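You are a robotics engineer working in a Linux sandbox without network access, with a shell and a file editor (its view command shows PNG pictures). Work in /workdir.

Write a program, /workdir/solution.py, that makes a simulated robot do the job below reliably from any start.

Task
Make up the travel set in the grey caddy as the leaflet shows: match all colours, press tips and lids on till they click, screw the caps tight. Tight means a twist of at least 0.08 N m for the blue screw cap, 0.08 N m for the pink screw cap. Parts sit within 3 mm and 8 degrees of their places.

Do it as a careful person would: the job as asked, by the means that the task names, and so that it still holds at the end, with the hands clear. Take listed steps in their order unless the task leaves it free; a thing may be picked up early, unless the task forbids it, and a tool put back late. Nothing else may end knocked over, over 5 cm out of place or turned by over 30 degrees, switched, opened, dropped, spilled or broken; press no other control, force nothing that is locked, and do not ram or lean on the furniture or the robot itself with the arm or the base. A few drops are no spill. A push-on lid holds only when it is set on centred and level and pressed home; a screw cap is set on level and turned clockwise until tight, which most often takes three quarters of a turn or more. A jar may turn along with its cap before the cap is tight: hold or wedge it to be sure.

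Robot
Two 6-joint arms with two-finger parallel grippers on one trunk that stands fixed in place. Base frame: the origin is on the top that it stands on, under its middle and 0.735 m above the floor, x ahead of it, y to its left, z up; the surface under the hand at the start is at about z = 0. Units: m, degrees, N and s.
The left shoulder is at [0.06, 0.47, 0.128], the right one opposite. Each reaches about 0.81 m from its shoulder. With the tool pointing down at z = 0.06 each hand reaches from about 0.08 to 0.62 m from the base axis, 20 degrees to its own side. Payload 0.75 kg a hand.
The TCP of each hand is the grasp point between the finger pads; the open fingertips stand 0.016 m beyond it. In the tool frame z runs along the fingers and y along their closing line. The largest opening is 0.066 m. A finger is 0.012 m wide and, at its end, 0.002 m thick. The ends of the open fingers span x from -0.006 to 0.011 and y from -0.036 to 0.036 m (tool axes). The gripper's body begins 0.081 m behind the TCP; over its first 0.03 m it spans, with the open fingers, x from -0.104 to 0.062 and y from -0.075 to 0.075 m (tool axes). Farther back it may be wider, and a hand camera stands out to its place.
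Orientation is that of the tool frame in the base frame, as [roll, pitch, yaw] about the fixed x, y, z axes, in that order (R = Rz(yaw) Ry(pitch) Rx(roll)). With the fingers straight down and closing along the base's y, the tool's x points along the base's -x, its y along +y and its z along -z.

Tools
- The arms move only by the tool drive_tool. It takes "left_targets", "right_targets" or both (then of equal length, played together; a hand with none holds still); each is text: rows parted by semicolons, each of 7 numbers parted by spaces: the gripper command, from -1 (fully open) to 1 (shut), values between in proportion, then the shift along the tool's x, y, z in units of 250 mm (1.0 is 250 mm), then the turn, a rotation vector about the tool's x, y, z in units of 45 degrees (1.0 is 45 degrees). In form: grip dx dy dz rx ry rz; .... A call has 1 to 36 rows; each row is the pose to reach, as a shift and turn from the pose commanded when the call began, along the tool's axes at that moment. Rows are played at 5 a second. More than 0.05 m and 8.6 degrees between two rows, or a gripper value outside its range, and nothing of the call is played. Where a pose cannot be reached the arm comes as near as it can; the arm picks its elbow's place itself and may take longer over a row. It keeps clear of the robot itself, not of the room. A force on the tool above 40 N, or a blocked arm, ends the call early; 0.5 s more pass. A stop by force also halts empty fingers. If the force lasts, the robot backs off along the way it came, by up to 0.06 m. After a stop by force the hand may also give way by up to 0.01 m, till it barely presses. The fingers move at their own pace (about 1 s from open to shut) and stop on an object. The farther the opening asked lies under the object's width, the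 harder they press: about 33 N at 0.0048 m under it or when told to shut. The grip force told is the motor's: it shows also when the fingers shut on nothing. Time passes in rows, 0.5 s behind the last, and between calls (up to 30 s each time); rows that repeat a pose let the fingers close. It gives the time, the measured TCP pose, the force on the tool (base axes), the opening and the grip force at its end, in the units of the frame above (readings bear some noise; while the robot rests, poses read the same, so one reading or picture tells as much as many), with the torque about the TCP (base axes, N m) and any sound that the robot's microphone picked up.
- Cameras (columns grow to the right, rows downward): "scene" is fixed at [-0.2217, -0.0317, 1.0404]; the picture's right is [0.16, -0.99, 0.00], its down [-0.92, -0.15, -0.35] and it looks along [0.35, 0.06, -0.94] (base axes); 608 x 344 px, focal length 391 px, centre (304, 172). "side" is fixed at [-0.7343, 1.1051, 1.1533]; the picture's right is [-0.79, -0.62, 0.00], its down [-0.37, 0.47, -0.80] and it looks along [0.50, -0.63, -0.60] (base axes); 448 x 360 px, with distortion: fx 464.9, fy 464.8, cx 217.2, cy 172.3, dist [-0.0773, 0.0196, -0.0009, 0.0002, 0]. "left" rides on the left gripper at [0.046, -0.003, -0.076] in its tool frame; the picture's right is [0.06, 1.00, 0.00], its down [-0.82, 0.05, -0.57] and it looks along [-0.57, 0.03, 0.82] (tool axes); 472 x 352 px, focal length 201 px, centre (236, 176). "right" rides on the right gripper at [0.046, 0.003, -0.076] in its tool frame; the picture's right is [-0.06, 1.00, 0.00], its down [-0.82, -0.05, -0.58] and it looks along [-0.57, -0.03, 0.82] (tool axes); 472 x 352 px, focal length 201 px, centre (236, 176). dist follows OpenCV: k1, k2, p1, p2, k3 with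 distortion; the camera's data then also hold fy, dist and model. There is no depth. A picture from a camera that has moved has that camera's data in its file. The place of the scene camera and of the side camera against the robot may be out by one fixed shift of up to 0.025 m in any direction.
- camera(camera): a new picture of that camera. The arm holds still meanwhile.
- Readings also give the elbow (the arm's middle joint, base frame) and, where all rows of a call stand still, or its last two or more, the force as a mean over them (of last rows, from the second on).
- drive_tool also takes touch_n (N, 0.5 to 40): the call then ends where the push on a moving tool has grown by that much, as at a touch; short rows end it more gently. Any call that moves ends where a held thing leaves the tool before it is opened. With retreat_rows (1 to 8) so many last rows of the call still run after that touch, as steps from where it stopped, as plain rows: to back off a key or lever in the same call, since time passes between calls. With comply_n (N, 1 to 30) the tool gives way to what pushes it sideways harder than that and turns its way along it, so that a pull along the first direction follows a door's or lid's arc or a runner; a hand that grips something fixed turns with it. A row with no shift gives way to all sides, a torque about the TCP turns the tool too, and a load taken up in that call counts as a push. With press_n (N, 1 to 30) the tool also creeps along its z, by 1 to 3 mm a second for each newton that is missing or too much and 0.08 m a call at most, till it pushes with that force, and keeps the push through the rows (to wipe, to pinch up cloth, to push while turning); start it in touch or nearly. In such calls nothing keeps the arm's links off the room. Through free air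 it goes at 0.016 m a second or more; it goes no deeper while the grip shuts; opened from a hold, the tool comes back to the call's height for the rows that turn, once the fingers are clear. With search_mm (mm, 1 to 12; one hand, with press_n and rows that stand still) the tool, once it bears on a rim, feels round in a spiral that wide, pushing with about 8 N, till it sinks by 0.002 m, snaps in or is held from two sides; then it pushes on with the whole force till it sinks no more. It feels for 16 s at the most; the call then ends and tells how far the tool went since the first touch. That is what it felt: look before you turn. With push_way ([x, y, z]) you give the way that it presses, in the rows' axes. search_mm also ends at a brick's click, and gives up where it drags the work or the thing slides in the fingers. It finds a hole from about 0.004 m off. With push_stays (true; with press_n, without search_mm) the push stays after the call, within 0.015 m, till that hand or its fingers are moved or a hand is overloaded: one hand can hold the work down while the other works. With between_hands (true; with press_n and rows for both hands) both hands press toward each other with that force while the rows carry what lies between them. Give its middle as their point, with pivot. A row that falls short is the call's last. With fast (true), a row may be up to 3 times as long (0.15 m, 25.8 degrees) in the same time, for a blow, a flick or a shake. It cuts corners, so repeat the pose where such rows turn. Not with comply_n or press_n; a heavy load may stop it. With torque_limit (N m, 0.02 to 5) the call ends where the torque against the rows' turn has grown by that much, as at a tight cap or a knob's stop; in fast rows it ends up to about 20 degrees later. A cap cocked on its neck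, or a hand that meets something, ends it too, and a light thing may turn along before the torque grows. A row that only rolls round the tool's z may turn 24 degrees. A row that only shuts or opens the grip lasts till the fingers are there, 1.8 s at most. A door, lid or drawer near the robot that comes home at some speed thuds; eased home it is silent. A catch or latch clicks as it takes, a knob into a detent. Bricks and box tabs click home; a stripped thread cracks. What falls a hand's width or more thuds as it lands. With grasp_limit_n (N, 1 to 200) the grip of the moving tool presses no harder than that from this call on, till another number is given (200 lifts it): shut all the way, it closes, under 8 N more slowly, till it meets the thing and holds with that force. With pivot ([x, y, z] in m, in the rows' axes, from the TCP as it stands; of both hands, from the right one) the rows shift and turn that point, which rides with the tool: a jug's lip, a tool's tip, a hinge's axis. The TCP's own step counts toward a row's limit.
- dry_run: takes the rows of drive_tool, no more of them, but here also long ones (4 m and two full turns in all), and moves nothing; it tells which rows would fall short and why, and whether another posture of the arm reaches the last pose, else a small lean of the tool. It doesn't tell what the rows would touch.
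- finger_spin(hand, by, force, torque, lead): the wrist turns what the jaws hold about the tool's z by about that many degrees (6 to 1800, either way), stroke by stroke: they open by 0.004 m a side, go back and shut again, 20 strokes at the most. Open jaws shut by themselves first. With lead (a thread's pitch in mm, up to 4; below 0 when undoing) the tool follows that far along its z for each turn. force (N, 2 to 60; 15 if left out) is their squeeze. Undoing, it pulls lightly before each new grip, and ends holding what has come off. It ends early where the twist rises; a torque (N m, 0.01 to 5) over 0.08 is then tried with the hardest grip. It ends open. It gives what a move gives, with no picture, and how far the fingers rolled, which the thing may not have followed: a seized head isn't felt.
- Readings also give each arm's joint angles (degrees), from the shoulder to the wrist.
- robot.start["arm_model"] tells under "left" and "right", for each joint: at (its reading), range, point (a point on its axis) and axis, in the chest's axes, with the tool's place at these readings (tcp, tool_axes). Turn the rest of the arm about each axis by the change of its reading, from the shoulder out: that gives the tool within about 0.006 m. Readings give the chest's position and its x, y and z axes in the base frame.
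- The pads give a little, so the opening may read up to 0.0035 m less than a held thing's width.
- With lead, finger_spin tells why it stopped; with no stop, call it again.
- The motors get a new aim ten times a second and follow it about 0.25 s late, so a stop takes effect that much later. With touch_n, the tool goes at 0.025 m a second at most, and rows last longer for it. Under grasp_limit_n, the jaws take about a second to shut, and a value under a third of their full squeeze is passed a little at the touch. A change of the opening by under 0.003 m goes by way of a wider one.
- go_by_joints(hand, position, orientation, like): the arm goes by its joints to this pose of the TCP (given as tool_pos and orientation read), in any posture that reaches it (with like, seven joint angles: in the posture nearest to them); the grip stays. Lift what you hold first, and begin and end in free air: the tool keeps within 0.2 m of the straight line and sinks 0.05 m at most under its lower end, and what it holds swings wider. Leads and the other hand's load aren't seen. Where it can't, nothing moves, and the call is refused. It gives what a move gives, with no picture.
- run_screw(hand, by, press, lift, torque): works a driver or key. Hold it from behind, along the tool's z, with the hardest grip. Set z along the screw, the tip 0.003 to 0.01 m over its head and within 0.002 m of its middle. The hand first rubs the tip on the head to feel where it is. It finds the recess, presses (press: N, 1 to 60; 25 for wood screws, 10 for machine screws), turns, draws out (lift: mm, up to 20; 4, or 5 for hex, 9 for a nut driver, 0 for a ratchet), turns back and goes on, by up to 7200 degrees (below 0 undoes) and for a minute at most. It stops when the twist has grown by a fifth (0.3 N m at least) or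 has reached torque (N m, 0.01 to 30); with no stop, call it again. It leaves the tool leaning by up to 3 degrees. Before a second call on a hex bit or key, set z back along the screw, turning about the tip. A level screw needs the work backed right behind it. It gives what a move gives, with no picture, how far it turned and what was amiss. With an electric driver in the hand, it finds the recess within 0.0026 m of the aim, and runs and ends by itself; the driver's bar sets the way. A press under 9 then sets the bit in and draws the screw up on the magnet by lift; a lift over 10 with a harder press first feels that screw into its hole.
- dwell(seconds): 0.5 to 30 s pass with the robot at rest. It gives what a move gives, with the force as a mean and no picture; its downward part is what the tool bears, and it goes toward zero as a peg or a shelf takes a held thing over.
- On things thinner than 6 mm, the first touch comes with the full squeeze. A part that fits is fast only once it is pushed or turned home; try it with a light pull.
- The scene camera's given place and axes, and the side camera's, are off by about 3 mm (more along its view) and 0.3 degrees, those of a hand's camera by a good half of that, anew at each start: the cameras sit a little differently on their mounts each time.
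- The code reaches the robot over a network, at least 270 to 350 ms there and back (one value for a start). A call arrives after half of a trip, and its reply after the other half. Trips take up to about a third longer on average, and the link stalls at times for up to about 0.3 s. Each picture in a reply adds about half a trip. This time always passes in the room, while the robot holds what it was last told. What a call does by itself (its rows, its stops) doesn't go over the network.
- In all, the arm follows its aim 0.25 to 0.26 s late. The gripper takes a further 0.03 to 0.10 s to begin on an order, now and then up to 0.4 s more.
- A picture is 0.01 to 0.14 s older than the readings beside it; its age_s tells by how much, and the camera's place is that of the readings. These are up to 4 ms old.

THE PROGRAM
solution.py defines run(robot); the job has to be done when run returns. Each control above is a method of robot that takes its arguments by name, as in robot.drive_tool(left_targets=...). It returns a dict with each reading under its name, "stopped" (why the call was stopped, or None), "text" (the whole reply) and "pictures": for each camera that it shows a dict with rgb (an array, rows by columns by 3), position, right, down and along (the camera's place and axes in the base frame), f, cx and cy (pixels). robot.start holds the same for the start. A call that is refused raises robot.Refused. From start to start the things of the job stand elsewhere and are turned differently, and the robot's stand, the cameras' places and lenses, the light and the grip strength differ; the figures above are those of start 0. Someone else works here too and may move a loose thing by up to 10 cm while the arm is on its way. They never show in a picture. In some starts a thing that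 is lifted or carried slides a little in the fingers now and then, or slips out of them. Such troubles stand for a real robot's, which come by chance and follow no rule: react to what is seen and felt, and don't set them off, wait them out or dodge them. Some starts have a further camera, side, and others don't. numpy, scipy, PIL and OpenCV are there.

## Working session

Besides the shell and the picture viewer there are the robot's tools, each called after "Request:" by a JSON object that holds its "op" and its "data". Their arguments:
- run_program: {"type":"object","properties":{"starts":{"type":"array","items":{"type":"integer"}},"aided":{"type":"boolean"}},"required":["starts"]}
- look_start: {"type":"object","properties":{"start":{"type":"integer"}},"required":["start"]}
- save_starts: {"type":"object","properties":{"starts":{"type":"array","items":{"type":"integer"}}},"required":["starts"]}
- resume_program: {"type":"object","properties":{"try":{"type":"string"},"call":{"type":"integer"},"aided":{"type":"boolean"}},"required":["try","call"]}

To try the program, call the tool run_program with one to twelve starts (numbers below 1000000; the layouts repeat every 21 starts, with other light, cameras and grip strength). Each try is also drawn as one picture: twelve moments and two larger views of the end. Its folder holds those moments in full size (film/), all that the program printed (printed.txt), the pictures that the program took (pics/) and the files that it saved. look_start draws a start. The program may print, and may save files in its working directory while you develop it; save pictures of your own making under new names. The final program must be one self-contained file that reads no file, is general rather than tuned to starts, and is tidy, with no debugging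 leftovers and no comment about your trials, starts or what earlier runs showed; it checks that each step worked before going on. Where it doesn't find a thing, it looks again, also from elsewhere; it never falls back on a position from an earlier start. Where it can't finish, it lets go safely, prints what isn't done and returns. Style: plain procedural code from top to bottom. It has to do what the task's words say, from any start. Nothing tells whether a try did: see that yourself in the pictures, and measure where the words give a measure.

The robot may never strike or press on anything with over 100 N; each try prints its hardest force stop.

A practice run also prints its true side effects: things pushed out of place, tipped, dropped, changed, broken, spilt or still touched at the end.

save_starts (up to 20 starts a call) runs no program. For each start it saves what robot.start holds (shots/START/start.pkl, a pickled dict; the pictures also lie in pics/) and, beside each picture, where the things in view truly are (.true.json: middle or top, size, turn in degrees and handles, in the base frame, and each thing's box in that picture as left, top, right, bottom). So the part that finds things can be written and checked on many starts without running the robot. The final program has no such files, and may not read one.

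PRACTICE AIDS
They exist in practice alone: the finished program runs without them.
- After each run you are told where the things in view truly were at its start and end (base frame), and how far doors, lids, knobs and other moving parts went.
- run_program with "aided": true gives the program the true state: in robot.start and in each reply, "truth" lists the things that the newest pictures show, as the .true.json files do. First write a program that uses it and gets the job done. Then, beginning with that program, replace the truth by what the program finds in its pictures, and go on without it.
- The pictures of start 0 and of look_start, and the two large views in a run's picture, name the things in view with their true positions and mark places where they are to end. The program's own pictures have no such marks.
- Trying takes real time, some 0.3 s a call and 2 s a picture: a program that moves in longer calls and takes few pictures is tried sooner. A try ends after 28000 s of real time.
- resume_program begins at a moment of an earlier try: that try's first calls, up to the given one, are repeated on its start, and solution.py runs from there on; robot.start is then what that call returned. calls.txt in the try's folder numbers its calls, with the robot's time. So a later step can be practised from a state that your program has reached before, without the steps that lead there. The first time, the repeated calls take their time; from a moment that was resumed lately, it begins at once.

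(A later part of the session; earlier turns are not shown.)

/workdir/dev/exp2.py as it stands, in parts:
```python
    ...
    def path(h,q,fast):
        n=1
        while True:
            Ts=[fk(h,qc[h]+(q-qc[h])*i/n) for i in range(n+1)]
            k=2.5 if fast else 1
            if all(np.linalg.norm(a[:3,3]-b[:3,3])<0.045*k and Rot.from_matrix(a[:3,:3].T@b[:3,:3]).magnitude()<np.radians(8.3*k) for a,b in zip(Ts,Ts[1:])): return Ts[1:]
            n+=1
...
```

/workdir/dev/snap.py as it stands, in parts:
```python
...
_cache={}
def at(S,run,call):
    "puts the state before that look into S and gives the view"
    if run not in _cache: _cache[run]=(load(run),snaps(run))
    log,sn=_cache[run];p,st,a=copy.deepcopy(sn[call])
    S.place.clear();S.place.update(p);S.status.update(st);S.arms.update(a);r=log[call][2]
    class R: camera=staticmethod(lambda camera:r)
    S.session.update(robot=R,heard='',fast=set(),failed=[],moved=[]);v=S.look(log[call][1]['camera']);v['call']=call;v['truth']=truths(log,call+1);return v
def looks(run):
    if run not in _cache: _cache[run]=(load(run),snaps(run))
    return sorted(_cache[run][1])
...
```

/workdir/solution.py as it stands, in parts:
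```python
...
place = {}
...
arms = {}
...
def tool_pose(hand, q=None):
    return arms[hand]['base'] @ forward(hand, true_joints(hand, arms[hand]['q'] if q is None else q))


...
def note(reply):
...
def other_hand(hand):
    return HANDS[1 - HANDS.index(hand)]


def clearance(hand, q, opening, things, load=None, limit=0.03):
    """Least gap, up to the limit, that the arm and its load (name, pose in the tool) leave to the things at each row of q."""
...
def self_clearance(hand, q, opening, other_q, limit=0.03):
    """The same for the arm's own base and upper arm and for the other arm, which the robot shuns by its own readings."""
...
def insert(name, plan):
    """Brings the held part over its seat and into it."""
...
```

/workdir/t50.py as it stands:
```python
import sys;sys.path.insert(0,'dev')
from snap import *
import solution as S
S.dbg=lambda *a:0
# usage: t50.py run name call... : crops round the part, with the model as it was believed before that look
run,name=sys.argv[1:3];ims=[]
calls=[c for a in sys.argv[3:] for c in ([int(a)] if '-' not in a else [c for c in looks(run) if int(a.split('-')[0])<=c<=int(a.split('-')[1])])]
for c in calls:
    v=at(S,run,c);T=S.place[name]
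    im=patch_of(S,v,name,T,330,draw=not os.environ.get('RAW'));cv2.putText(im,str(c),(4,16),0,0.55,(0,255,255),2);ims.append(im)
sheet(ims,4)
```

View /workdir/v/a.png

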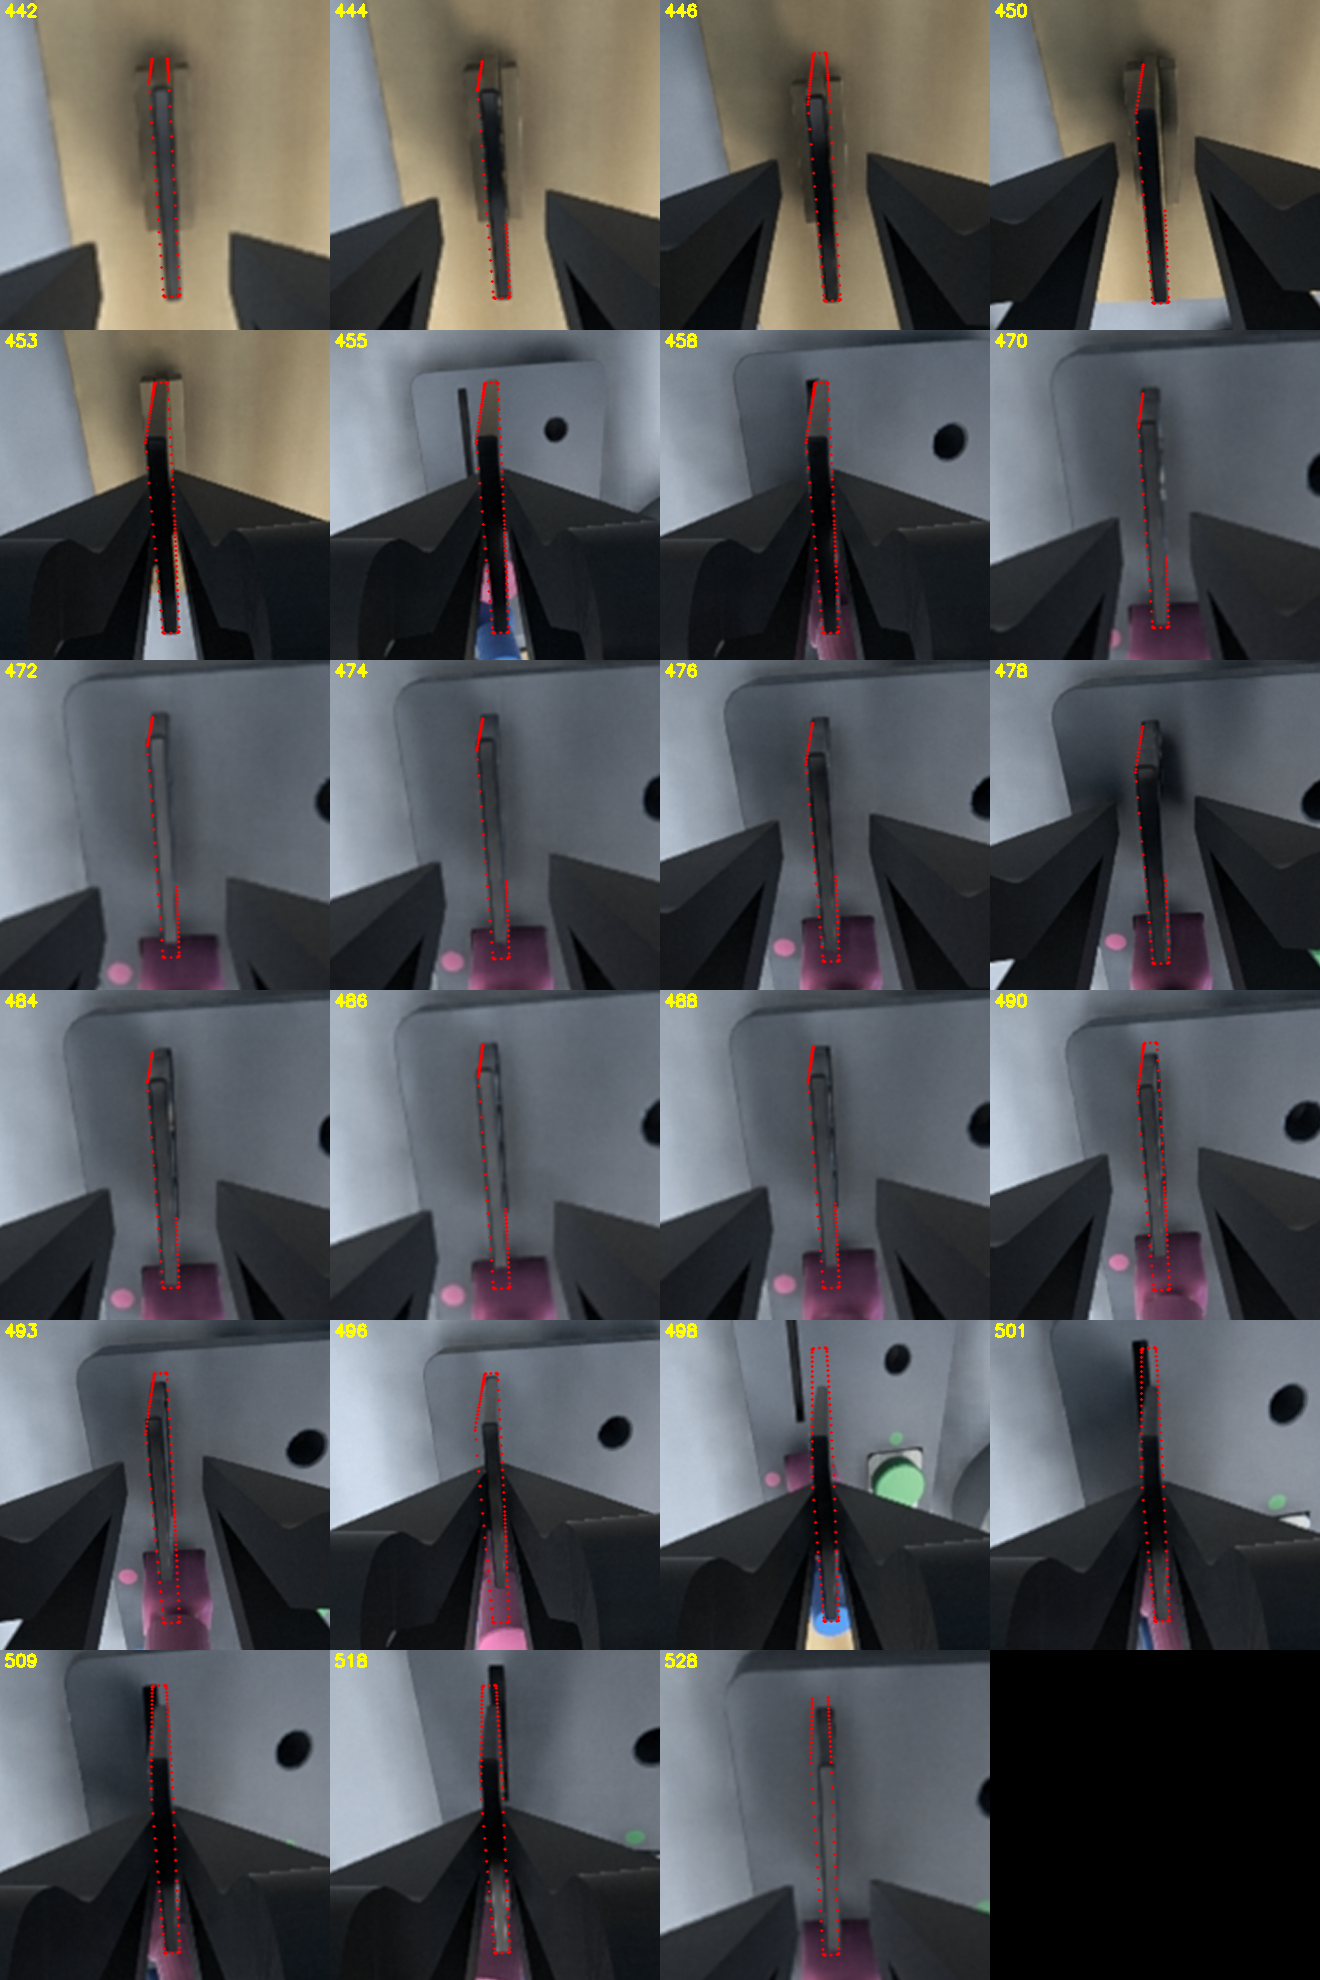

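```bash
cd /workdir && for k in 0 1 2 3; do echo "--- $k"; grep -B1 "SLID" runs/019_start$k/dbg.txt | grep held | cut -c1-170; done; echo; grep -v "  cand\|trim\|  host" runs/019_start1/dbg.txt | awk '/==  pink tip/{c++} c>=1&&c<=2' | cut -c1-210 | head -30
```

```text
--- 0
[367 547]   held case 0.32 64.50 [ 1.25 -0.13  0.04  0.02  0.05  0.14] or 161.19 [ 1.72 -0.15 -0.06 -0.01  0.52  1.42]
[496 721]   held mirror 0.29 28.22 [-0.44 -0.21 -0.01  0.01 -0.09  0.21] or 63.52 [-0.59  0.05 13.19  0.48 16.11  0.84]
[501 727]   held mirror 0.41 45.32 [-0.06 -0.14  0.02  0.01  0.01 -0.48] or 69.31 [-1.31 -0.18  3.73  0.21 -5.81 -0.37]
[607 881]   held applicator 0.50 52.12 [ 0.68 -0.02  0.07  0.02 -0.32 -0.  ] or 84.32 [ 0.11 -0.13  1.95 -0.11 -0.38 -0.29]
--- 1
[276 412]   held case 0.32 42.00 [-0.17  0.07  0.05  0.02 -0.01 -0.73] or 95.56 [ -0.68   0.14   4.58  -0.14 -16.64   0.47]
[380 559]   held white lid 0.53 25.50 [ 0.62 -0.16  0.    0.    0.01 -0.  ] or 43.73 [ 1.52  0.23 -0.09 -0.01 -5.19 -0.09]
[448 657]   held white lid 0.47 22.50 [-0.21  0.08  0.03 -0.   -0.   -0.  ] or 54.84 [ -0.55  -0.03   1.25   0.02 -15.66   1.58]
--- 2
[120 193]   held blue tip 0.38 18.21 [ 0.19 -0.17  0.02  0.   -0.03  0.  ] or 32.69 [ 0.75  0.02 -0.16 -0.   -8.67  0.04]
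[438 683]   held mirror 0.37 32.20 [ 0.05 -0.37 -0.01 -0.12 -0.01  0.77] or 93.69 [ 1.6  -0.78 -2.88  0.33  1.94 -0.27]
[553 845]   held mirror 0.38 34.41 [-0.03  0.38  0.01  0.13  0.09 -0.2 ] or 69.83 [ 0.85 -0.13 11.19  0.24 15.94  0.65]
[555 848]   held mirror 0.44 48.60 [ 0.14  0.08  0.03 -0.01  0.02  0.3 ] or 84.64 [ -5.36  -0.38   9.67  -0.1  -11.97  -0.64]
[606 918]   held mirror 0.49 52.75 [ 0.22  0.24  0.01 -0.19  0.06  0.46] or 81.58 [ 1.02  0.39  6.93 -0.4   7.73  0.67]
--- 3
[62 106]   held blue bottle 0.45 53.88 [ 0.57 -0.04  0.06  0.03 -0.06 -0.19] or 105.28 [ 1.62 -0.02  2.59  0.   -0.81 -0.32]
[92 146]   held pink bottle 0.46 56.01 [ 0.76 -0.32  0.06 -0.05  0.19 -0.  ] or 87.25 [ 0.64 -0.16  2.44  0.1   0.55 -1.13]

[136 206] ==  pink tip loose
[136 206] PLAN pink tip {'cost': np.float64(0.4699063905299384), 'hand': 'left', 'slant': np.float64(-0.20943951023931956), 'spin': np.float64(0.2617993877991494), 'opening': np.float64(0.028999999999999998), '
[138 211]   review pink tip 0.78 24.30 [ 0.56 -0.21  0.63]
[140 213]   loose pink tip 0.82 38.71 [ 0.03  1.55  2.51  7.83 -4.32  0.43] tilt 9.04
[142 215]   loose pink tip 0.85 82.92 [ 0.25  0.43 -0.75  2.86 -3.01  4.43] tilt 13.00
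[142 215] TROUBLE pink tip the pink tip lies otherwise than it seemed
[143 217] ==  pink tip loose
[143 217] PLAN pink tip {'cost': np.float64(0.46219876683531963), 'hand': 'left', 'slant': np.float64(0.0), 'spin': np.float64(0.2617993877991494), 'opening': np.float64(0.028999999999999998), 'release': np.flo
[145 220]   review pink tip 0.89 30.46 [ 0.14 -0.26  0.25]
[147 222]   loose pink tip 0.86 40.04 [ 0.04  0.02  1.67 -2.79 -1.05 -0.76] tilt 11.41
[149 224]   loose pink tip 0.77 71.59 [-0.86 -1.46 -3.87 -8.44  7.46  0.67] tilt 0.22
[149 224] TROUBLE pink tip the pink tip lies otherwise than it seemed
```

```bash
cd /workdir && grep -v "  cand\|trim\|  host" runs/019_start3/dbg.txt | awk '/==  case/{c++} c>=1&&c<=1' | cut -c1-250 | head -40
```

```text
[342 531] ==  case loose
[342 531] PLAN case {'cost': np.float64(0.32858501821530706), 'hand': 'right', 'slant': np.float64(0.0), 'spin': np.float64(1.8325957145940461), 'opening': np.float64(0.041999999999999996), 'release': np.float64(0.034), 'turn': np.float64(9.999999999
[345 540]   review case 0.98 233.49 [ 0.49 -0.54 -2.04]
[345 540]   review green lid 1.00 32.08 [ 0.38 -0.85 -0.29]
[347 542]   loose case 0.94 194.98 [ 0.08 -0.5   0.54 -0.57  0.77 -0.12] tilt 6.62
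[349 544]   loose case 0.93 349.91 [ 0.01  0.16 -0.08  0.11  0.33  0.08] tilt 6.29
[352 549]    > drive_tool stops so far: 1, the hardest at 44 N | stopped in row 2 (right hand): the force on the tool passed its limit at 44 N (the readings are from after the stop); the commanded pose is now the measured one
[352 549] TROUBLE case the right arm was stopped: stopped in row 2 (right hand): the force on the tool passed its limit at 44 N (the readings are from after the stop); the commanded pose is now the measured one
[353 551]    > drive_tool stops so far: 1, the hardest at 44 N
```

```bash
cd /workdir && grep "^\[34[4-9]\|^\[35[0-5]" runs/019_start3/dbg.txt | cut -c1-150; grep -B3 "out of reach" runs/019_start1/dbg.txt | cut -c1-420; cat > t51.py <<'EOF'
import sys;sys.path.insert(0,'dev')
from snap import *
import solution as S
# t51.py run first last : readings and gaps per call
run=sys.argv[1];a,b=map(int,sys.argv[2:4]);L=looks(run);log=_cache[run][0] if 0 else None
import snap;log=snap._cache[run][0]
for c in range(a,b+1):
    v=at(S,run,max(x for x in L if x<=c));name,kw,r=log[c]
    if name=='camera': continue
    h='left' if 'left_targets' in kw or kw.get('hand')=='left' else 'right';S.note(r);arm=S.arms[h];q=arm['q']
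    g={n:round(S.clearance(h,q,arm['width'],{n:T},None,0.03)[0]*1000,1) for n,T in S.place.items()};g['self']=round(S.self_clearance(h,q,arm['width'],S.arms[S.other_hand(h)]['q'])[0]*1000,1)
    print(c,h,'q',q/S.DEG,'tool',S.tool_pose(h)[:3,3]*1000,'F',r[h+'_ft_force'],'w',arm['width'],{n:float(x) for n,x in g.items() if x<12})
EOF
python t51.py 019_start3 343 354; python t50.py 019_start3 case 343-365
```

```text
[345 540]   review case 0.98 233.49 [ 0.49 -0.54 -2.04]
[345 540]   review green lid 1.00 32.08 [ 0.38 -0.85 -0.29]
[347 542]   loose case 0.94 194.98 [ 0.08 -0.5   0.54 -0.57  0.77 -0.12] tilt 6.62
[349 544]   loose case 0.93 349.91 [ 0.01  0.16 -0.08  0.11  0.33  0.08] tilt 6.29
[350 546]     trim [ 2.21 -0.68 -6.02] [ 0.34  0.12 -0.44]
[351 547]     trim [ 2.45 -1.68 -6.17] [-0.   -0.1  -0.24]
[352 549]    > drive_tool stops so far: 1, the hardest at 44 N | stopped in row 2 (right hand): the force on the tool passed its limit at 44 N (the re
[352 549] TROUBLE case the right arm was stopped: stopped in row 2 (right hand): the force on the tool passed its limit at 44 N (the readings are from
[353 551]    > drive_tool stops so far: 1, the hardest at 44 N
[353 551] ==  case loose
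[353 551] PLAN case {'cost': np.float64(0.17738845458849925), 'hand': 'right', 'slant': np.float64(0.0), 'spin': np.float64(1.8325957145940461), 'open
[354 553]    > go_by_joints stops so far: 1, the hardest at 44 N
[355 554]    > drive_tool stops so far: 1, the hardest at 44 N
[159 239]   review pink tip 0.75 23.61 [ 0.18 -1.1  -0.08]
[161 241]   loose pink tip 0.84 38.22 [ 0.34  1.5   0.32  7.03 -3.57  0.77] tilt 19.23
[163 243]   loose pink tip 0.83 72.95 [ -1.31  -2.05  -3.76 -15.58  10.33  -0.48] tilt 0.53
[164 246]    > drive_tool left hand out of reach, approached as far as the arm can: row 4 (row 4: the arm would meet the robot's body; short by 0.005 m and 4.0 degrees)
[164 246] TROUBLE pink tip the left arm was stopped: out of reach
--
[287 427]   slide [ 1.84 -0.7  -4.03  0.08  6.49  0.67] 1.00
[288 429]   straight [ 4.06 -0.5  -5.56  0.05  0.37  0.11] 0.80
[289 431]   sink [ 1.23  0.66 -4.8   0.06  1.1   0.34] -1.60
[290 432]    > drive_tool right hand out of reach, approached as far as the arm can: row 1 (row 1: the arm would meet the robot's body; short by 0.016 m and 2.0 degrees)
[290 432] TROUBLE case the right arm was stopped: out of reach
343 left q [ 19.48 -25.41 120.3   -0.45  83.07   1.39] tool [270.46 397.17 199.7 ] F [2.8, -1.3, 1.8] w 0.0339 {}
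344 right q [107.66 -12.42 124.51 -11.12  68.04 -26.7 ] tool [   9.4  -213.06  123.33] F [-0.3, 2.3, -0.6] w 0.0417 {}
346 right q [106.7   -6.48 130.6  -11.3   56.4  -25.57] tool [  11.55 -211.92   66.88] F [0.3, 0.7, 1.2] w 0.0417 {}
348 right q [105.58  -3.5  132.51 -10.69  51.87 -26.88] tool [  13.96 -212.56   44.44] F [-0.4, 0.2, 1.2] w 0.0417 {'case': 7.6}
350 right q [105.09  -2.49 133.24 -10.75  49.66 -27.53] tool [  15.44 -211.19   36.58] F [-0.7, -8.1, 28.9] w 0.0425 {'case': -0.6}
351 right q [104.98  -2.58 133.28 -10.62  49.33 -27.48] tool [  15.25 -210.25   36.75] F [-2.6, -5.8, 34.0] w 0.0423 {'case': -0.2}
352 right q [104.9   -2.79 133.41 -10.59  48.98 -27.33] tool [  15.28 -209.63   37.19] F [0.3, -1.8, 6.5] w 0.0417 {'case': 0.7}
353 right q [104.87  -7.86 129.57  -9.76  57.85 -28.95] tool [  15.18 -209.13   77.35] F [0.3, -0.5, -2.4] w 0.0417 {}
354 right q [104.93  -7.86 129.55  -9.75  57.66 -28.87] tool [  14.62 -208.41   77.43] F [0.2, -0.3, 0.3] w 0.0417 {}
```

View /workdir/v/a.png

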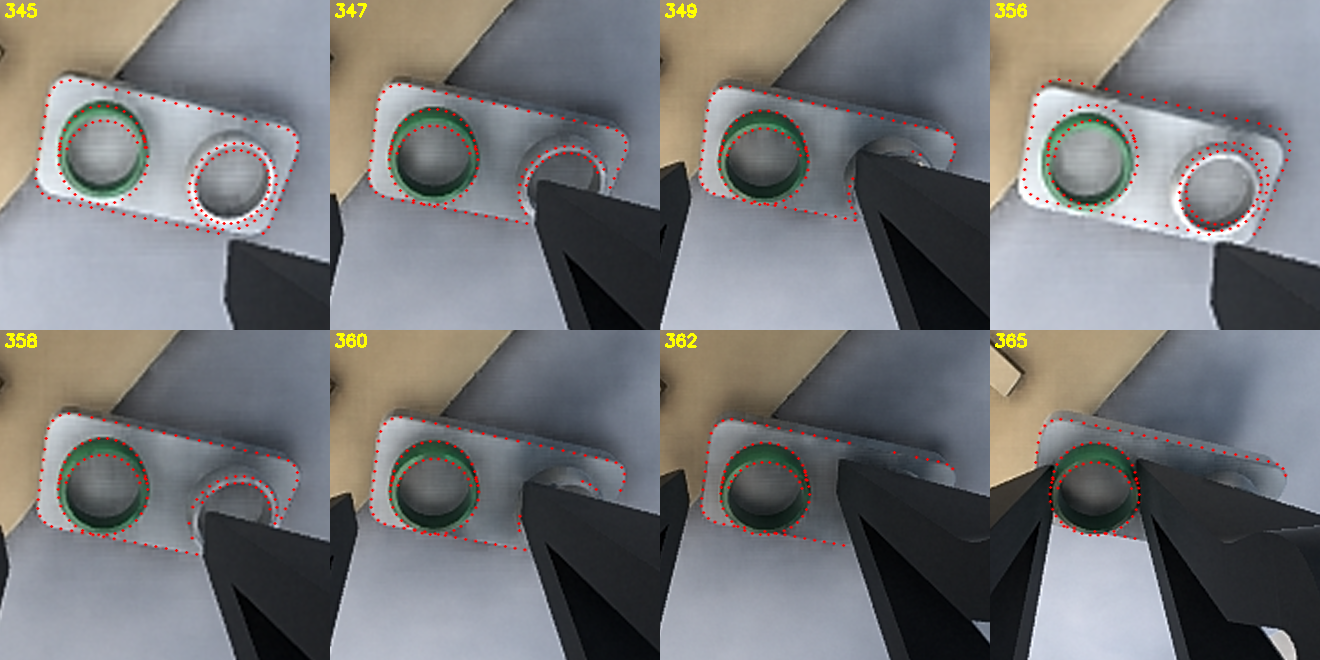

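```bash
cd /workdir && wc -l src/* dev/* && cat src/1_geom.py src/2_shapes.py
```

```text
   161 src/1_geom.py
   193 src/2_shapes.py
   289 src/3_move.py
   185 src/4_see.py
   340 src/5_find.py
   183 src/6_plan.py
   546 src/7_handle.py
   156 src/9_run.py
    22 dev/aid.py
    96 dev/cadfit.py
    59 dev/collect1.py
    44 dev/dims.py
    31 dev/errfit.py
    62 dev/exp2.py
    40 dev/kin.py
    10 dev/last.py
    79 dev/off.py
    52 dev/rec.py
    37 dev/snap.py
    13 dev/topdown.py
    37 dev/x1.py
    20 dev/x2.py
    33 dev/x_body.py
    40 dev/x_close.py
  2728 total
"""Makes up the lens travel set in its caddy.

Poses are 4 x 4 matrices in the base frame, in metres; the tables of shapes are in millimetres.
"""
import cv2
import numpy as np
from scipy.optimize import least_squares
from scipy.spatial.transform import Rotation

MM = 0.001
DEG = np.pi / 180
X, Y, Z = 0, 1, 2
UP = np.array([0, 0, 1.0])


# ---------------------------------------------------------------- poses

def pose(rotation=np.eye(3), position=(0, 0, 0)):
    rotation, position = np.asarray(rotation, float), np.asarray(position, float)
    result = np.zeros(np.broadcast_shapes(rotation.shape[:-2], position.shape[:-1]) + (4, 4))
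    result[..., :3, :3] = rotation
    result[..., :3, 3] = position
    result[..., 3, 3] = 1
    return result


def shift(x=0, y=0, z=0):
    return pose(position=np.stack(np.broadcast_arrays(x, y, z), -1))


def turn(axis, angle):
    result = pose(position=np.zeros(np.shape(angle) + (3,)))
    i, j = (axis + 1) % 3, (axis + 2) % 3
    result[..., i, i] = result[..., j, j] = np.cos(angle)
    result[..., j, i] = np.sin(angle)
    result[..., i, j] = -np.sin(angle)
    return result


def inverse(frame):
    back = np.swapaxes(frame[..., :3, :3], -1, -2)
    return pose(back, -(back @ frame[..., :3, 3:])[..., 0])


def rotated(frame, vectors):
    return np.asarray(vectors, float) @ np.swapaxes(frame[..., :3, :3], -1, -2)


def mapped(frame, points):
    origin = frame[..., :3, 3]
    return rotated(frame, points) + (origin if np.ndim(points) == 1 else origin[..., None, :])


def nudged(frame, step):
    """The frame shifted by step[:3] and turned about its origin by step[3:], in the outer axes."""
    step = np.asarray(step, float)
    spin = Rotation.from_rotvec(step[..., 3:].reshape(-1, 3)).as_matrix().reshape(step.shape[:-1] + (3, 3))
    return pose(spin @ frame[..., :3, :3], frame[..., :3, 3] + step[..., :3])


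def offset(frame, base):
    """The step that nudges base into frame."""
    spin = Rotation.from_matrix(frame[:3, :3] @ base[:3, :3].T).as_rotvec()
    return np.r_[frame[:3, 3] - base[:3, 3], spin]


def length(vectors):
    return np.linalg.norm(vectors, axis=-1)


def unit(vectors):
    return vectors / (length(vectors)[..., None] + 1e-12)


def lean(frame):
    return np.arccos(np.clip(frame[..., 2, 2], -1, 1))


def heading(frame):
    return np.arctan2(frame[..., 1, 0] - frame[..., 0, 1], frame[..., 0, 0] + frame[..., 1, 1])


def raised(frame, height):
    return shift(z=height) @ frame


def upright(frame):
    return pose(position=frame[:3, 3]) @ turn(Z, heading(frame))


def pointing_down(x, y, z, yaw, pitch=0, roll=0):
    return shift(x, y, z) @ turn(Z, yaw * DEG) @ turn(Y, pitch * DEG) @ turn(X, roll * DEG) @ turn(Y, np.pi)


# ---------------------------------------------------------------- arms

HANDS = ('left', 'right')
SIDE = {'left': 1.0, 'right': -1.0}
SHOULDER = {hand: np.array([0.06, 0.47 * SIDE[hand], 0.128]) for hand in HANDS}
ELBOW, FOREARM, HAND_LENGTH = (0.05955, 0.3), 0.3, 0.1998
JOINT_RANGE = np.array([[-170, -95, 14, -120, 10, -171], [170, 66, 172, 120, 123, 171]]) * DEG
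TOOL_SKEW = -0.0008


def links(hand, q):
    """Frames of the upper arm, forearm, forearm end, wrist and tool."""
    q, sense = np.asarray(q, float), -SIDE[hand]
    upper = shift(*SHOULDER[hand]) @ turn(Z, sense * q[..., 0]) @ turn(Y, q[..., 1])
    fore = upper @ shift(ELBOW[0], 0, ELBOW[1]) @ turn(Y, q[..., 2])
    end = fore @ shift(z=FOREARM) @ turn(Z, sense * q[..., 3])
    wrist = end @ turn(Y, q[..., 4])
    tool = wrist @ turn(Z, sense * (q[..., 5] - TOOL_SKEW)) @ shift(z=HAND_LENGTH) @ turn(Y, TOOL_SKEW)
    return upper, fore, end, wrist, tool


def forward(hand, q):
    return links(hand, q)[4]


def backward(hand, tool):
    """Joint angles for a tool pose; NaN where it is out of reach."""
    sense = -SIDE[hand]
    wrist = tool @ turn(Y, -TOOL_SKEW) @ shift(z=-HAND_LENGTH)
    at = wrist[..., :3, 3] - SHOULDER[hand]
    bearing, radius = np.arctan2(at[..., 1], at[..., 0]), length(at[..., :2])
    upper, crook = np.hypot(*ELBOW), np.arctan2(*ELBOW)
    cosine = (length(at) ** 2 - upper ** 2 - FOREARM ** 2) / (2 * upper * FOREARM)
    bend = np.arccos(np.where(abs(cosine) <= 1, cosine, np.nan))
    q1 = np.arctan2(radius, at[..., 2]) - np.arctan2(FOREARM * np.sin(bend), upper + FOREARM * cosine) - crook
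    rest = inverse(turn(Z, bearing) @ turn(Y, q1 + bend + crook)) @ wrist
    return np.stack([sense * bearing, q1, bend + crook, sense * np.arctan2(rest[..., 1, 2], rest[..., 0, 2]),
                     lean(rest), sense * np.arctan2(rest[..., 2, 1], -rest[..., 2, 0]) + TOOL_SKEW], -1)


def within_range(q, spare=0.0):
    return np.all((q >= JOINT_RANGE[0] + spare) & (q <= JOINT_RANGE[1] - spare), -1)


def joint_axes(hand, q):
    """Axis of each joint and a point on it."""
    upper, fore, end, wrist, _ = links(hand, q)
    sense = -SIDE[hand]
    axes = [np.broadcast_to([0, 0, sense], upper.shape[:-2] + (3,)), upper[..., :3, 1], fore[..., :3, 1],
            sense * fore[..., :3, 2], wrist[..., :3, 1], sense * wrist[..., :3, 2]]
    return np.stack(axes, -2), np.stack([f[..., :3, 3] for f in (upper, upper, fore, end, end, end)], -2)


def jacobian(hand, q, point):
    axes, origins = joint_axes(hand, q)
    return np.vstack([np.cross(axes, point - origins).T, axes.T])


def weight_torques(hand, q):
    upper, fore, _, wrist, tool = links(hand, q)
    axes, origins = joint_axes(hand, q)
    torques = np.zeros(np.shape(q))
    for mass, frame, centre, last in ((0.8, upper, (0.04, 0, 0.204), 1), (0.74, fore, (0, 0, 0.18), 2),
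                                      (0.12, wrist, (0, 0, 0.045), 4), (0.68, tool, (-0.02, 0, -0.1), 5)):
        moments = np.cross(mapped(frame, centre)[..., None, :] - origins, [0, 0, -9.81 * mass])
        torques += (moments * axes).sum(-1) * (np.arange(6) <= last)
    return torques


# ---------------------------------------------------------------- shapes

# How an edge shows: the mix of red, green and blue that is higher on its inner side (none: any step in brightness).
EDGE_MIX = {'blue': (-1, 0, 1), 'pink': (0.8, -1.2, 0.4), 'green': (-0.7, 1.2, -0.5), 'yellow': (0.5, 0.6, -1.1),
            'wood': (1, 0, -1), 'white': (0.3, 0.3, 0.4), 'dark': (-0.35, -0.35, -0.35), 'any': (0, 0, 0)}


def piece(profile, colour=None, core=(0, 0), at=(0, 0), marks=None, solid=True, hull=True):
    """A body swept round a rounded rectangle, whose straight sides have the half lengths core.

    The profile lists (corner radius, height[, share of the core]), outward along the bottom, up, and inward over
    the top. Its outline shows in colour; marks tells how the rims at some points of the profile show.
    """
    profile = np.array([(*point, 1)[:3] for point in profile], float)
    marks = marks or {}
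    blocks = [(*at, *np.multiply(core, max(a[2], b[2]) if a[2] == b[2] else (a[2] + b[2]) / 2), a[0], b[0], a[1], b[1])
              for a, b in zip(profile, profile[1:]) if solid and b[1] > a[1]]
    if not colour and not marks:
        return {'blocks': np.reshape(blocks, (-1, 8)) * MM}
    spacing = max(3.0, max(core) / 9)
    rings, ring_marks = [], []
    for k, (a, b) in enumerate(zip(profile, profile[1:])):
        span = np.hypot(b[0] - a[0] + (b[2] - a[2]) * max(core), b[1] - a[1])
        cuts = int(np.ceil(span / spacing)) if colour else 1
        rings += [a + (b - a) * i / cuts for i in range(cuts)]
        ring_marks += [marks.get(k, '')] + [''] * (cuts - 1)
    rings = np.array(rings + [profile[-1]])
    arc = 4 if max(core) else 8 if profile[:, 0].max() > 4.5 else 4
    anchors, rays = [], []
    for quarter, signs in enumerate(((1, 1), (-1, 1), (-1, -1), (1, -1))):
        corner, following = np.multiply(core, signs), np.multiply(core, (-signs[1], signs[0]))
        cuts = int(np.ceil(length(following - corner) / spacing))
        anchors += [corner] * arc + [corner + (following - corner) * i / cuts for i in range(cuts)]
        rays += [(quarter + i / arc) * np.pi / 2 for i in range(arc)] + [(quarter + 1) * np.pi / 2] * cuts
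    rays = np.stack([np.cos(rays), np.sin(rays), np.zeros(len(rays))], -1)
    grid = np.c_[anchors, np.zeros(len(rays))] * rings[:, 2, None, None] + rays * rings[:, 0, None, None] * (1 + 0.2 / arc ** 2)
    grid = (grid + np.c_[np.tile(at, (len(rings), 1)), rings[:, 1]][:, None]) * MM
    ahead = np.roll(grid, -1, 1)
    areas = np.cross(ahead[1:] - grid[:-1], grid[1:] - ahead[:-1]) / 2
    normals = unit(areas)
    count, outlined = len(rays), bool(colour and hull)
    rim_mix = np.repeat(np.array([EDGE_MIX[mark or colour or 'any'] for mark in ring_marks[1:]], float)[:, None], count, 1)
    rim_convex = (normals[:-1] * unit(grid[2:] - grid[1:-1])).sum(-1) < -0.02
    rim_rule = np.where(np.array(ring_marks[1:])[:, None] != '', 2, rim_convex * outlined)
    before = np.roll(normals, 1, 1)
    side_rule = ((before * unit((ahead - grid)[1:] + (ahead - grid)[:-1])).sum(-1) < -0.02) * outlined
    rims = [(grid + ahead)[1:-1] / 2, (ahead - grid)[1:-1], normals[:-1], normals[1:],
            np.broadcast_to(rays, rim_mix.shape), rim_mix, rim_rule[..., None]]
    sides = [(grid[1:] + grid[:-1]) / 2, grid[1:] - grid[:-1], normals, before, normals,
             np.broadcast_to(EDGE_MIX[colour or 'any'], normals.shape), side_rule[..., None]]
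    edges = np.vstack([np.concatenate(columns, -1).reshape(-1, 19) for columns in (rims, sides)])
    edges = edges[(edges[:, 18] > 0) & (length(edges[:, 3:6]) > 1e-5)]
    skin = np.concatenate([(grid[1:] + grid[:-1] + ahead[1:] + ahead[:-1]) / 4, areas], -1).reshape(-1, 6)
    return {'blocks': np.reshape(blocks, (-1, 8)) * MM, 'edges': edges, 'colour': colour,
            'skin': skin[length(skin[:, 3:]) > 1e-9]}


def slab(width, depth, bottom, top, radius=0.5, at=(0, 0), **looks):
    return piece([(0, bottom, 0), (radius, bottom), (radius, top), (0, top, 0)],
                 core=(width / 2 - radius, depth / 2 - radius), at=at, **looks)


def post(radius, bottom, top, at=(0, 0), **looks):
    return slab(2 * radius, 2 * radius, bottom, top, radius, at, **looks)


def patch(width, depth, radius, height, at, mark):
    """A painted patch, or the mouth of a pocket, on a level face."""
    return piece([(radius + 0.4, height), (radius, height), (radius - 0.4, height)],
                 core=(width / 2 - radius, depth / 2 - radius), at=at, marks={1: mark}, solid=False)


def shape(*pieces):
    """Blocks (what is solid), edges (what a fit follows), skin (what shows in its colour) and hull (outermost points) of a thing."""
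    blocks = np.vstack([p['blocks'] for p in pieces])
    reach = blocks[:, 2:4] + blocks[:, 4:6].max(1, keepdims=True)
    low = np.r_[(blocks[:, :2] - reach).min(0), blocks[:, 6].min()]
    high = np.r_[(blocks[:, :2] + reach).max(0), blocks[:, 7].max()]
    result = {'blocks': blocks, 'centre': (low + high) / 2, 'half': (high - low) / 2,
              'edges': np.vstack([p.get('edges', np.zeros((0, 19))) for p in pieces])}
    for coloured in (p for p in pieces if p.get('colour') not in (None, 'any')):
        total = np.cumsum(length(coloured['skin'][:, 3:]))
        picks = coloured['skin'][np.searchsorted(total, np.sort(np.arange(1, 241) * 0.6180339 % 1) * total[-1])]
        points = result['edges'][:, :3]
        extremes = (points @ np.random.default_rng(0).normal(0, 1, (3, 200))).argmax(0)
        result.update(colour=coloured['colour'], skin=np.c_[picks[:, :3], unit(picks[:, 3:]) * total[-1] / len(picks)],
                      hull=np.vstack([points[np.unique(extremes)], picks[::5, :3]]))
    return result


CADDY_TOP, BOARD_TOP = 28, 8
POCKETS = {'blue bottle': (-56, 24), 'pink bottle': (-2, 24), 'case': (-29, -26), 'mirror': (52, 26),
           'applicator': (52, -24)}
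DOTS = {'blue': (-56, 45, 4), 'pink': (-2, 45, 4), 'white': (-71, -26, 3.5), 'green': (13, -26, 3.5)}
WELLS = {'green lid': (18, 0), 'white lid': (-18, 0)}
RING = [(11.9, 8), (11.8, 8), (11.8, 17), (10, 17), (10, 8), (9.9, 8)]

SHAPES = {
    'table': shape(slab(3000, 3000, -100, 0)),
    'wall': shape(slab(3000, 200, 0, 1500)),
    'mast foot': shape(post(52, 0, 36), post(43, 36, 75), post(30, 75, 112)),
    'mast': shape(post(26, 0, 490), post(95, 520, 690, (75, 0))),
    'left base': shape(slab(228, 216, 0, 84, 97, (-3, 0)), post(53, 84, 165), slab(220, 190, 0, 84, 70, (-90, 0))),
    'leaflet': shape(slab(424, 304, -160, 0, at=(0, 150), marks={2: 'any'}),
                     slab(112, 69, -0.1, 0, 5, at=(102, 49.5), colour='dark')),
    'caddy': shape(slab(170, 104, 0, CADDY_TOP, 8, marks={2: 'any'}),
                   patch(26.7, 26.7, 2, CADDY_TOP, POCKETS['blue bottle'], 'dark'),
                   patch(26.7, 26.7, 2, CADDY_TOP, POCKETS['pink bottle'], 'dark'),
                   patch(71, 33, 2, CADDY_TOP, POCKETS['case'], 'dark'),
                   patch(48.8, 4.7, 1, CADDY_TOP, POCKETS['mirror'], 'dark'),
                   patch(13, 13, 6.5, CADDY_TOP, POCKETS['applicator'], 'dark'),
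                   *[patch(2 * r, 2 * r, r, CADDY_TOP, (x, y), colour) for colour, (x, y, r) in DOTS.items()]),
    'left board': shape(slab(190, 200, 0, BOARD_TOP, colour='wood'), post(9, 8, 20, (0, 65)),
                        post(9, 8, 14, (0, 0)), post(9, 8, 14, (0, -65))),
    'right board': shape(slab(170, 200, 0, BOARD_TOP, colour='wood'), slab(52, 16, 8, 22, at=(0, 66)),
                         slab(10, 25, 8, 13, at=(8, -64)), slab(10, 25, 8, 13, at=(-36, -64))),
    'case': shape(slab(70, 32, 0, 8, 6, marks={2: 'white'}), piece(RING, 'green', at=WELLS['green lid'], marks={1: 'green', 4: 'pink'}),
                  piece(RING, at=WELLS['white lid'], marks={2: 'white', 3: 'dark'})),
    'green lid': shape(post(14.5, 0, 11.5, colour='green')),
    'white lid': shape(post(14.5, 0, 11.5, colour='any', marks={2: 'white'}), piece([(14.5, 11.5), (0, 11.5)], 'white', hull=False)),
    'mirror': shape(slab(48, 4, 0, 58, colour='dark')),
    'applicator': shape(piece([(0, 0), (5.9, 0), (5.9, 43.2), (2.8, 50), (2.8, 55), (5.5, 59.7), (0, 59.7)], 'yellow')),
}
SHAPES['right base'] = SHAPES['left base']
for _colour in ('blue', 'pink'):
    SHAPES[_colour + ' bottle'] = shape(
        piece([(0, 0, 0), (3.9, 0), (4.9, 1), (4.9, 46.3), (7.8, 54, 0), (7.8, 66, 0), (4.6, 66, 0), (4.6, 62, 0)], _colour,
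              core=(8, 8), marks={6: 'dark'}))
    SHAPES[_colour + ' tip'] = shape(
        piece([(0, 0), (3.6, 0), (4.3, 1), (4.3, 7), (7.1, 7), (7.1, 9.5), (5.2, 9.5), (4.6, 17.5), (1.6, 24), (0, 24)], _colour))
    SHAPES[_colour + ' cap'] = shape(piece([(8.5, 3), (8.5, 0), (11.4, 0), (11.4, 30.7), (0, 30.7)], _colour, marks={1: 'dark'}))

FURNITURE = {
    'table': pose(), 'wall': shift(0, -0.695, 0), 'mast foot': pose(), 'mast': shift(0, 0, 0.105) @ turn(Y, -19 * DEG),
    'left base': shift(*SHOULDER['left'][:2], 0), 'right base': shift(*SHOULDER['right'][:2], 0),
}
LEAFLET_PANEL = shift(0, -0.0965, 0) @ turn(X, 62 * DEG)

# Where things stand now.
place = {}


def depth_outside(name, frame, points):
    """Signed distance of the points from a thing's blocks."""
    blocks = SHAPES[name]['blocks']
    local = mapped(inverse(frame), points)[..., None, :]
    dx, dy = (abs(local[..., k] - blocks[:, k]) - blocks[:, 2 + k] for k in (X, Y))
    up = np.clip((local[..., Z] - blocks[:, 6]) / (blocks[:, 7] - blocks[:, 6]), 0, 1)
    side = np.hypot(np.maximum(dx, 0), np.maximum(dy, 0)) + np.minimum(np.maximum(dx, dy), 0)
    side -= blocks[:, 4] + (blocks[:, 5] - blocks[:, 4]) * up
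    dz = np.maximum(blocks[:, 6] - local[..., Z], local[..., Z] - blocks[:, 7])
    return (np.hypot(np.maximum(side, 0), np.maximum(dz, 0)) + np.minimum(np.maximum(side, dz), 0)).min(-1)


def distance(points, things, limit):
    """Distance of the points from the nearest of the things, up to the limit."""
    flat = points.reshape(-1, 3)
    result = np.full(len(flat), limit)
    low, high = flat.min(0, initial=9), flat.max(0, initial=-9)
    for name, frame in things.items():
        middle = mapped(frame, SHAPES[name]['centre'])
        half = abs(frame[:3, :3]) @ SHAPES[name]['half'] + limit
        if (middle - half > high).any() or (middle + half < low).any():
            continue
        near = np.flatnonzero(abs(flat[:, Z] - middle[Z]) < half[Z])
        near = near[(abs(flat[near, Y] - middle[Y]) < half[Y]) & (abs(flat[near, X] - middle[X]) < half[X])]
        result[near] = np.minimum(result[near], depth_outside(name, frame, flat[near]))
    return result.reshape(points.shape[:-1])


def all_but(*names):
    return {name: frame for name, frame in place.items() if name not in names}


def finger_balls():
    """Balls (x, y beyond the pad, z, radius) that fill one finger."""
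    balls = [(x, 20, -70, 14) for x in (-9, 9)]
    for back in (1, 4, 8, 13, 20, 28, 38, 50, 61):
        inner, outer = 0.09 * back, np.interp(back, (0, 10, 31, 50, 66), (2, 6.5, 15, 19, 21))
        radius = (outer - inner) / 2
        balls += [(x, inner + radius, 16 - back, radius)
                  for x in np.linspace(-2.5 - 0.36 * back + radius, 7.5 + 0.38 * back - radius, 4)]
    return np.array(balls) * MM


FINGER_BALLS = finger_balls()
HAND_BALLS = np.array([(x, y, -92, 16) for x in (-9, 9) for y in (-63, -42, -21, 0, 21, 42, 63)]
                      + [(x, y, z, 23) for x, z in ((-86, -116), (-66, -126)) for y in (-9, 9)]
                      + [(48, 0, -78, 16), (-42, 0, -130, 18), (-6, 0, -120, 36), (0, 0, -160, 40), (0, 0, -200, 42)]) * MM
UPPER_BALLS = np.array([(0, 0, z, 32) for z in (80, 130, 180, 230)] + [(x, y, 298, 42) for x in (10, 60) for y in (-24, 24)]) * MM
FORE_BALLS = np.array([(0, 0, z, 42) for z in (50, 100, 150, 200, 250)]) * MM
```

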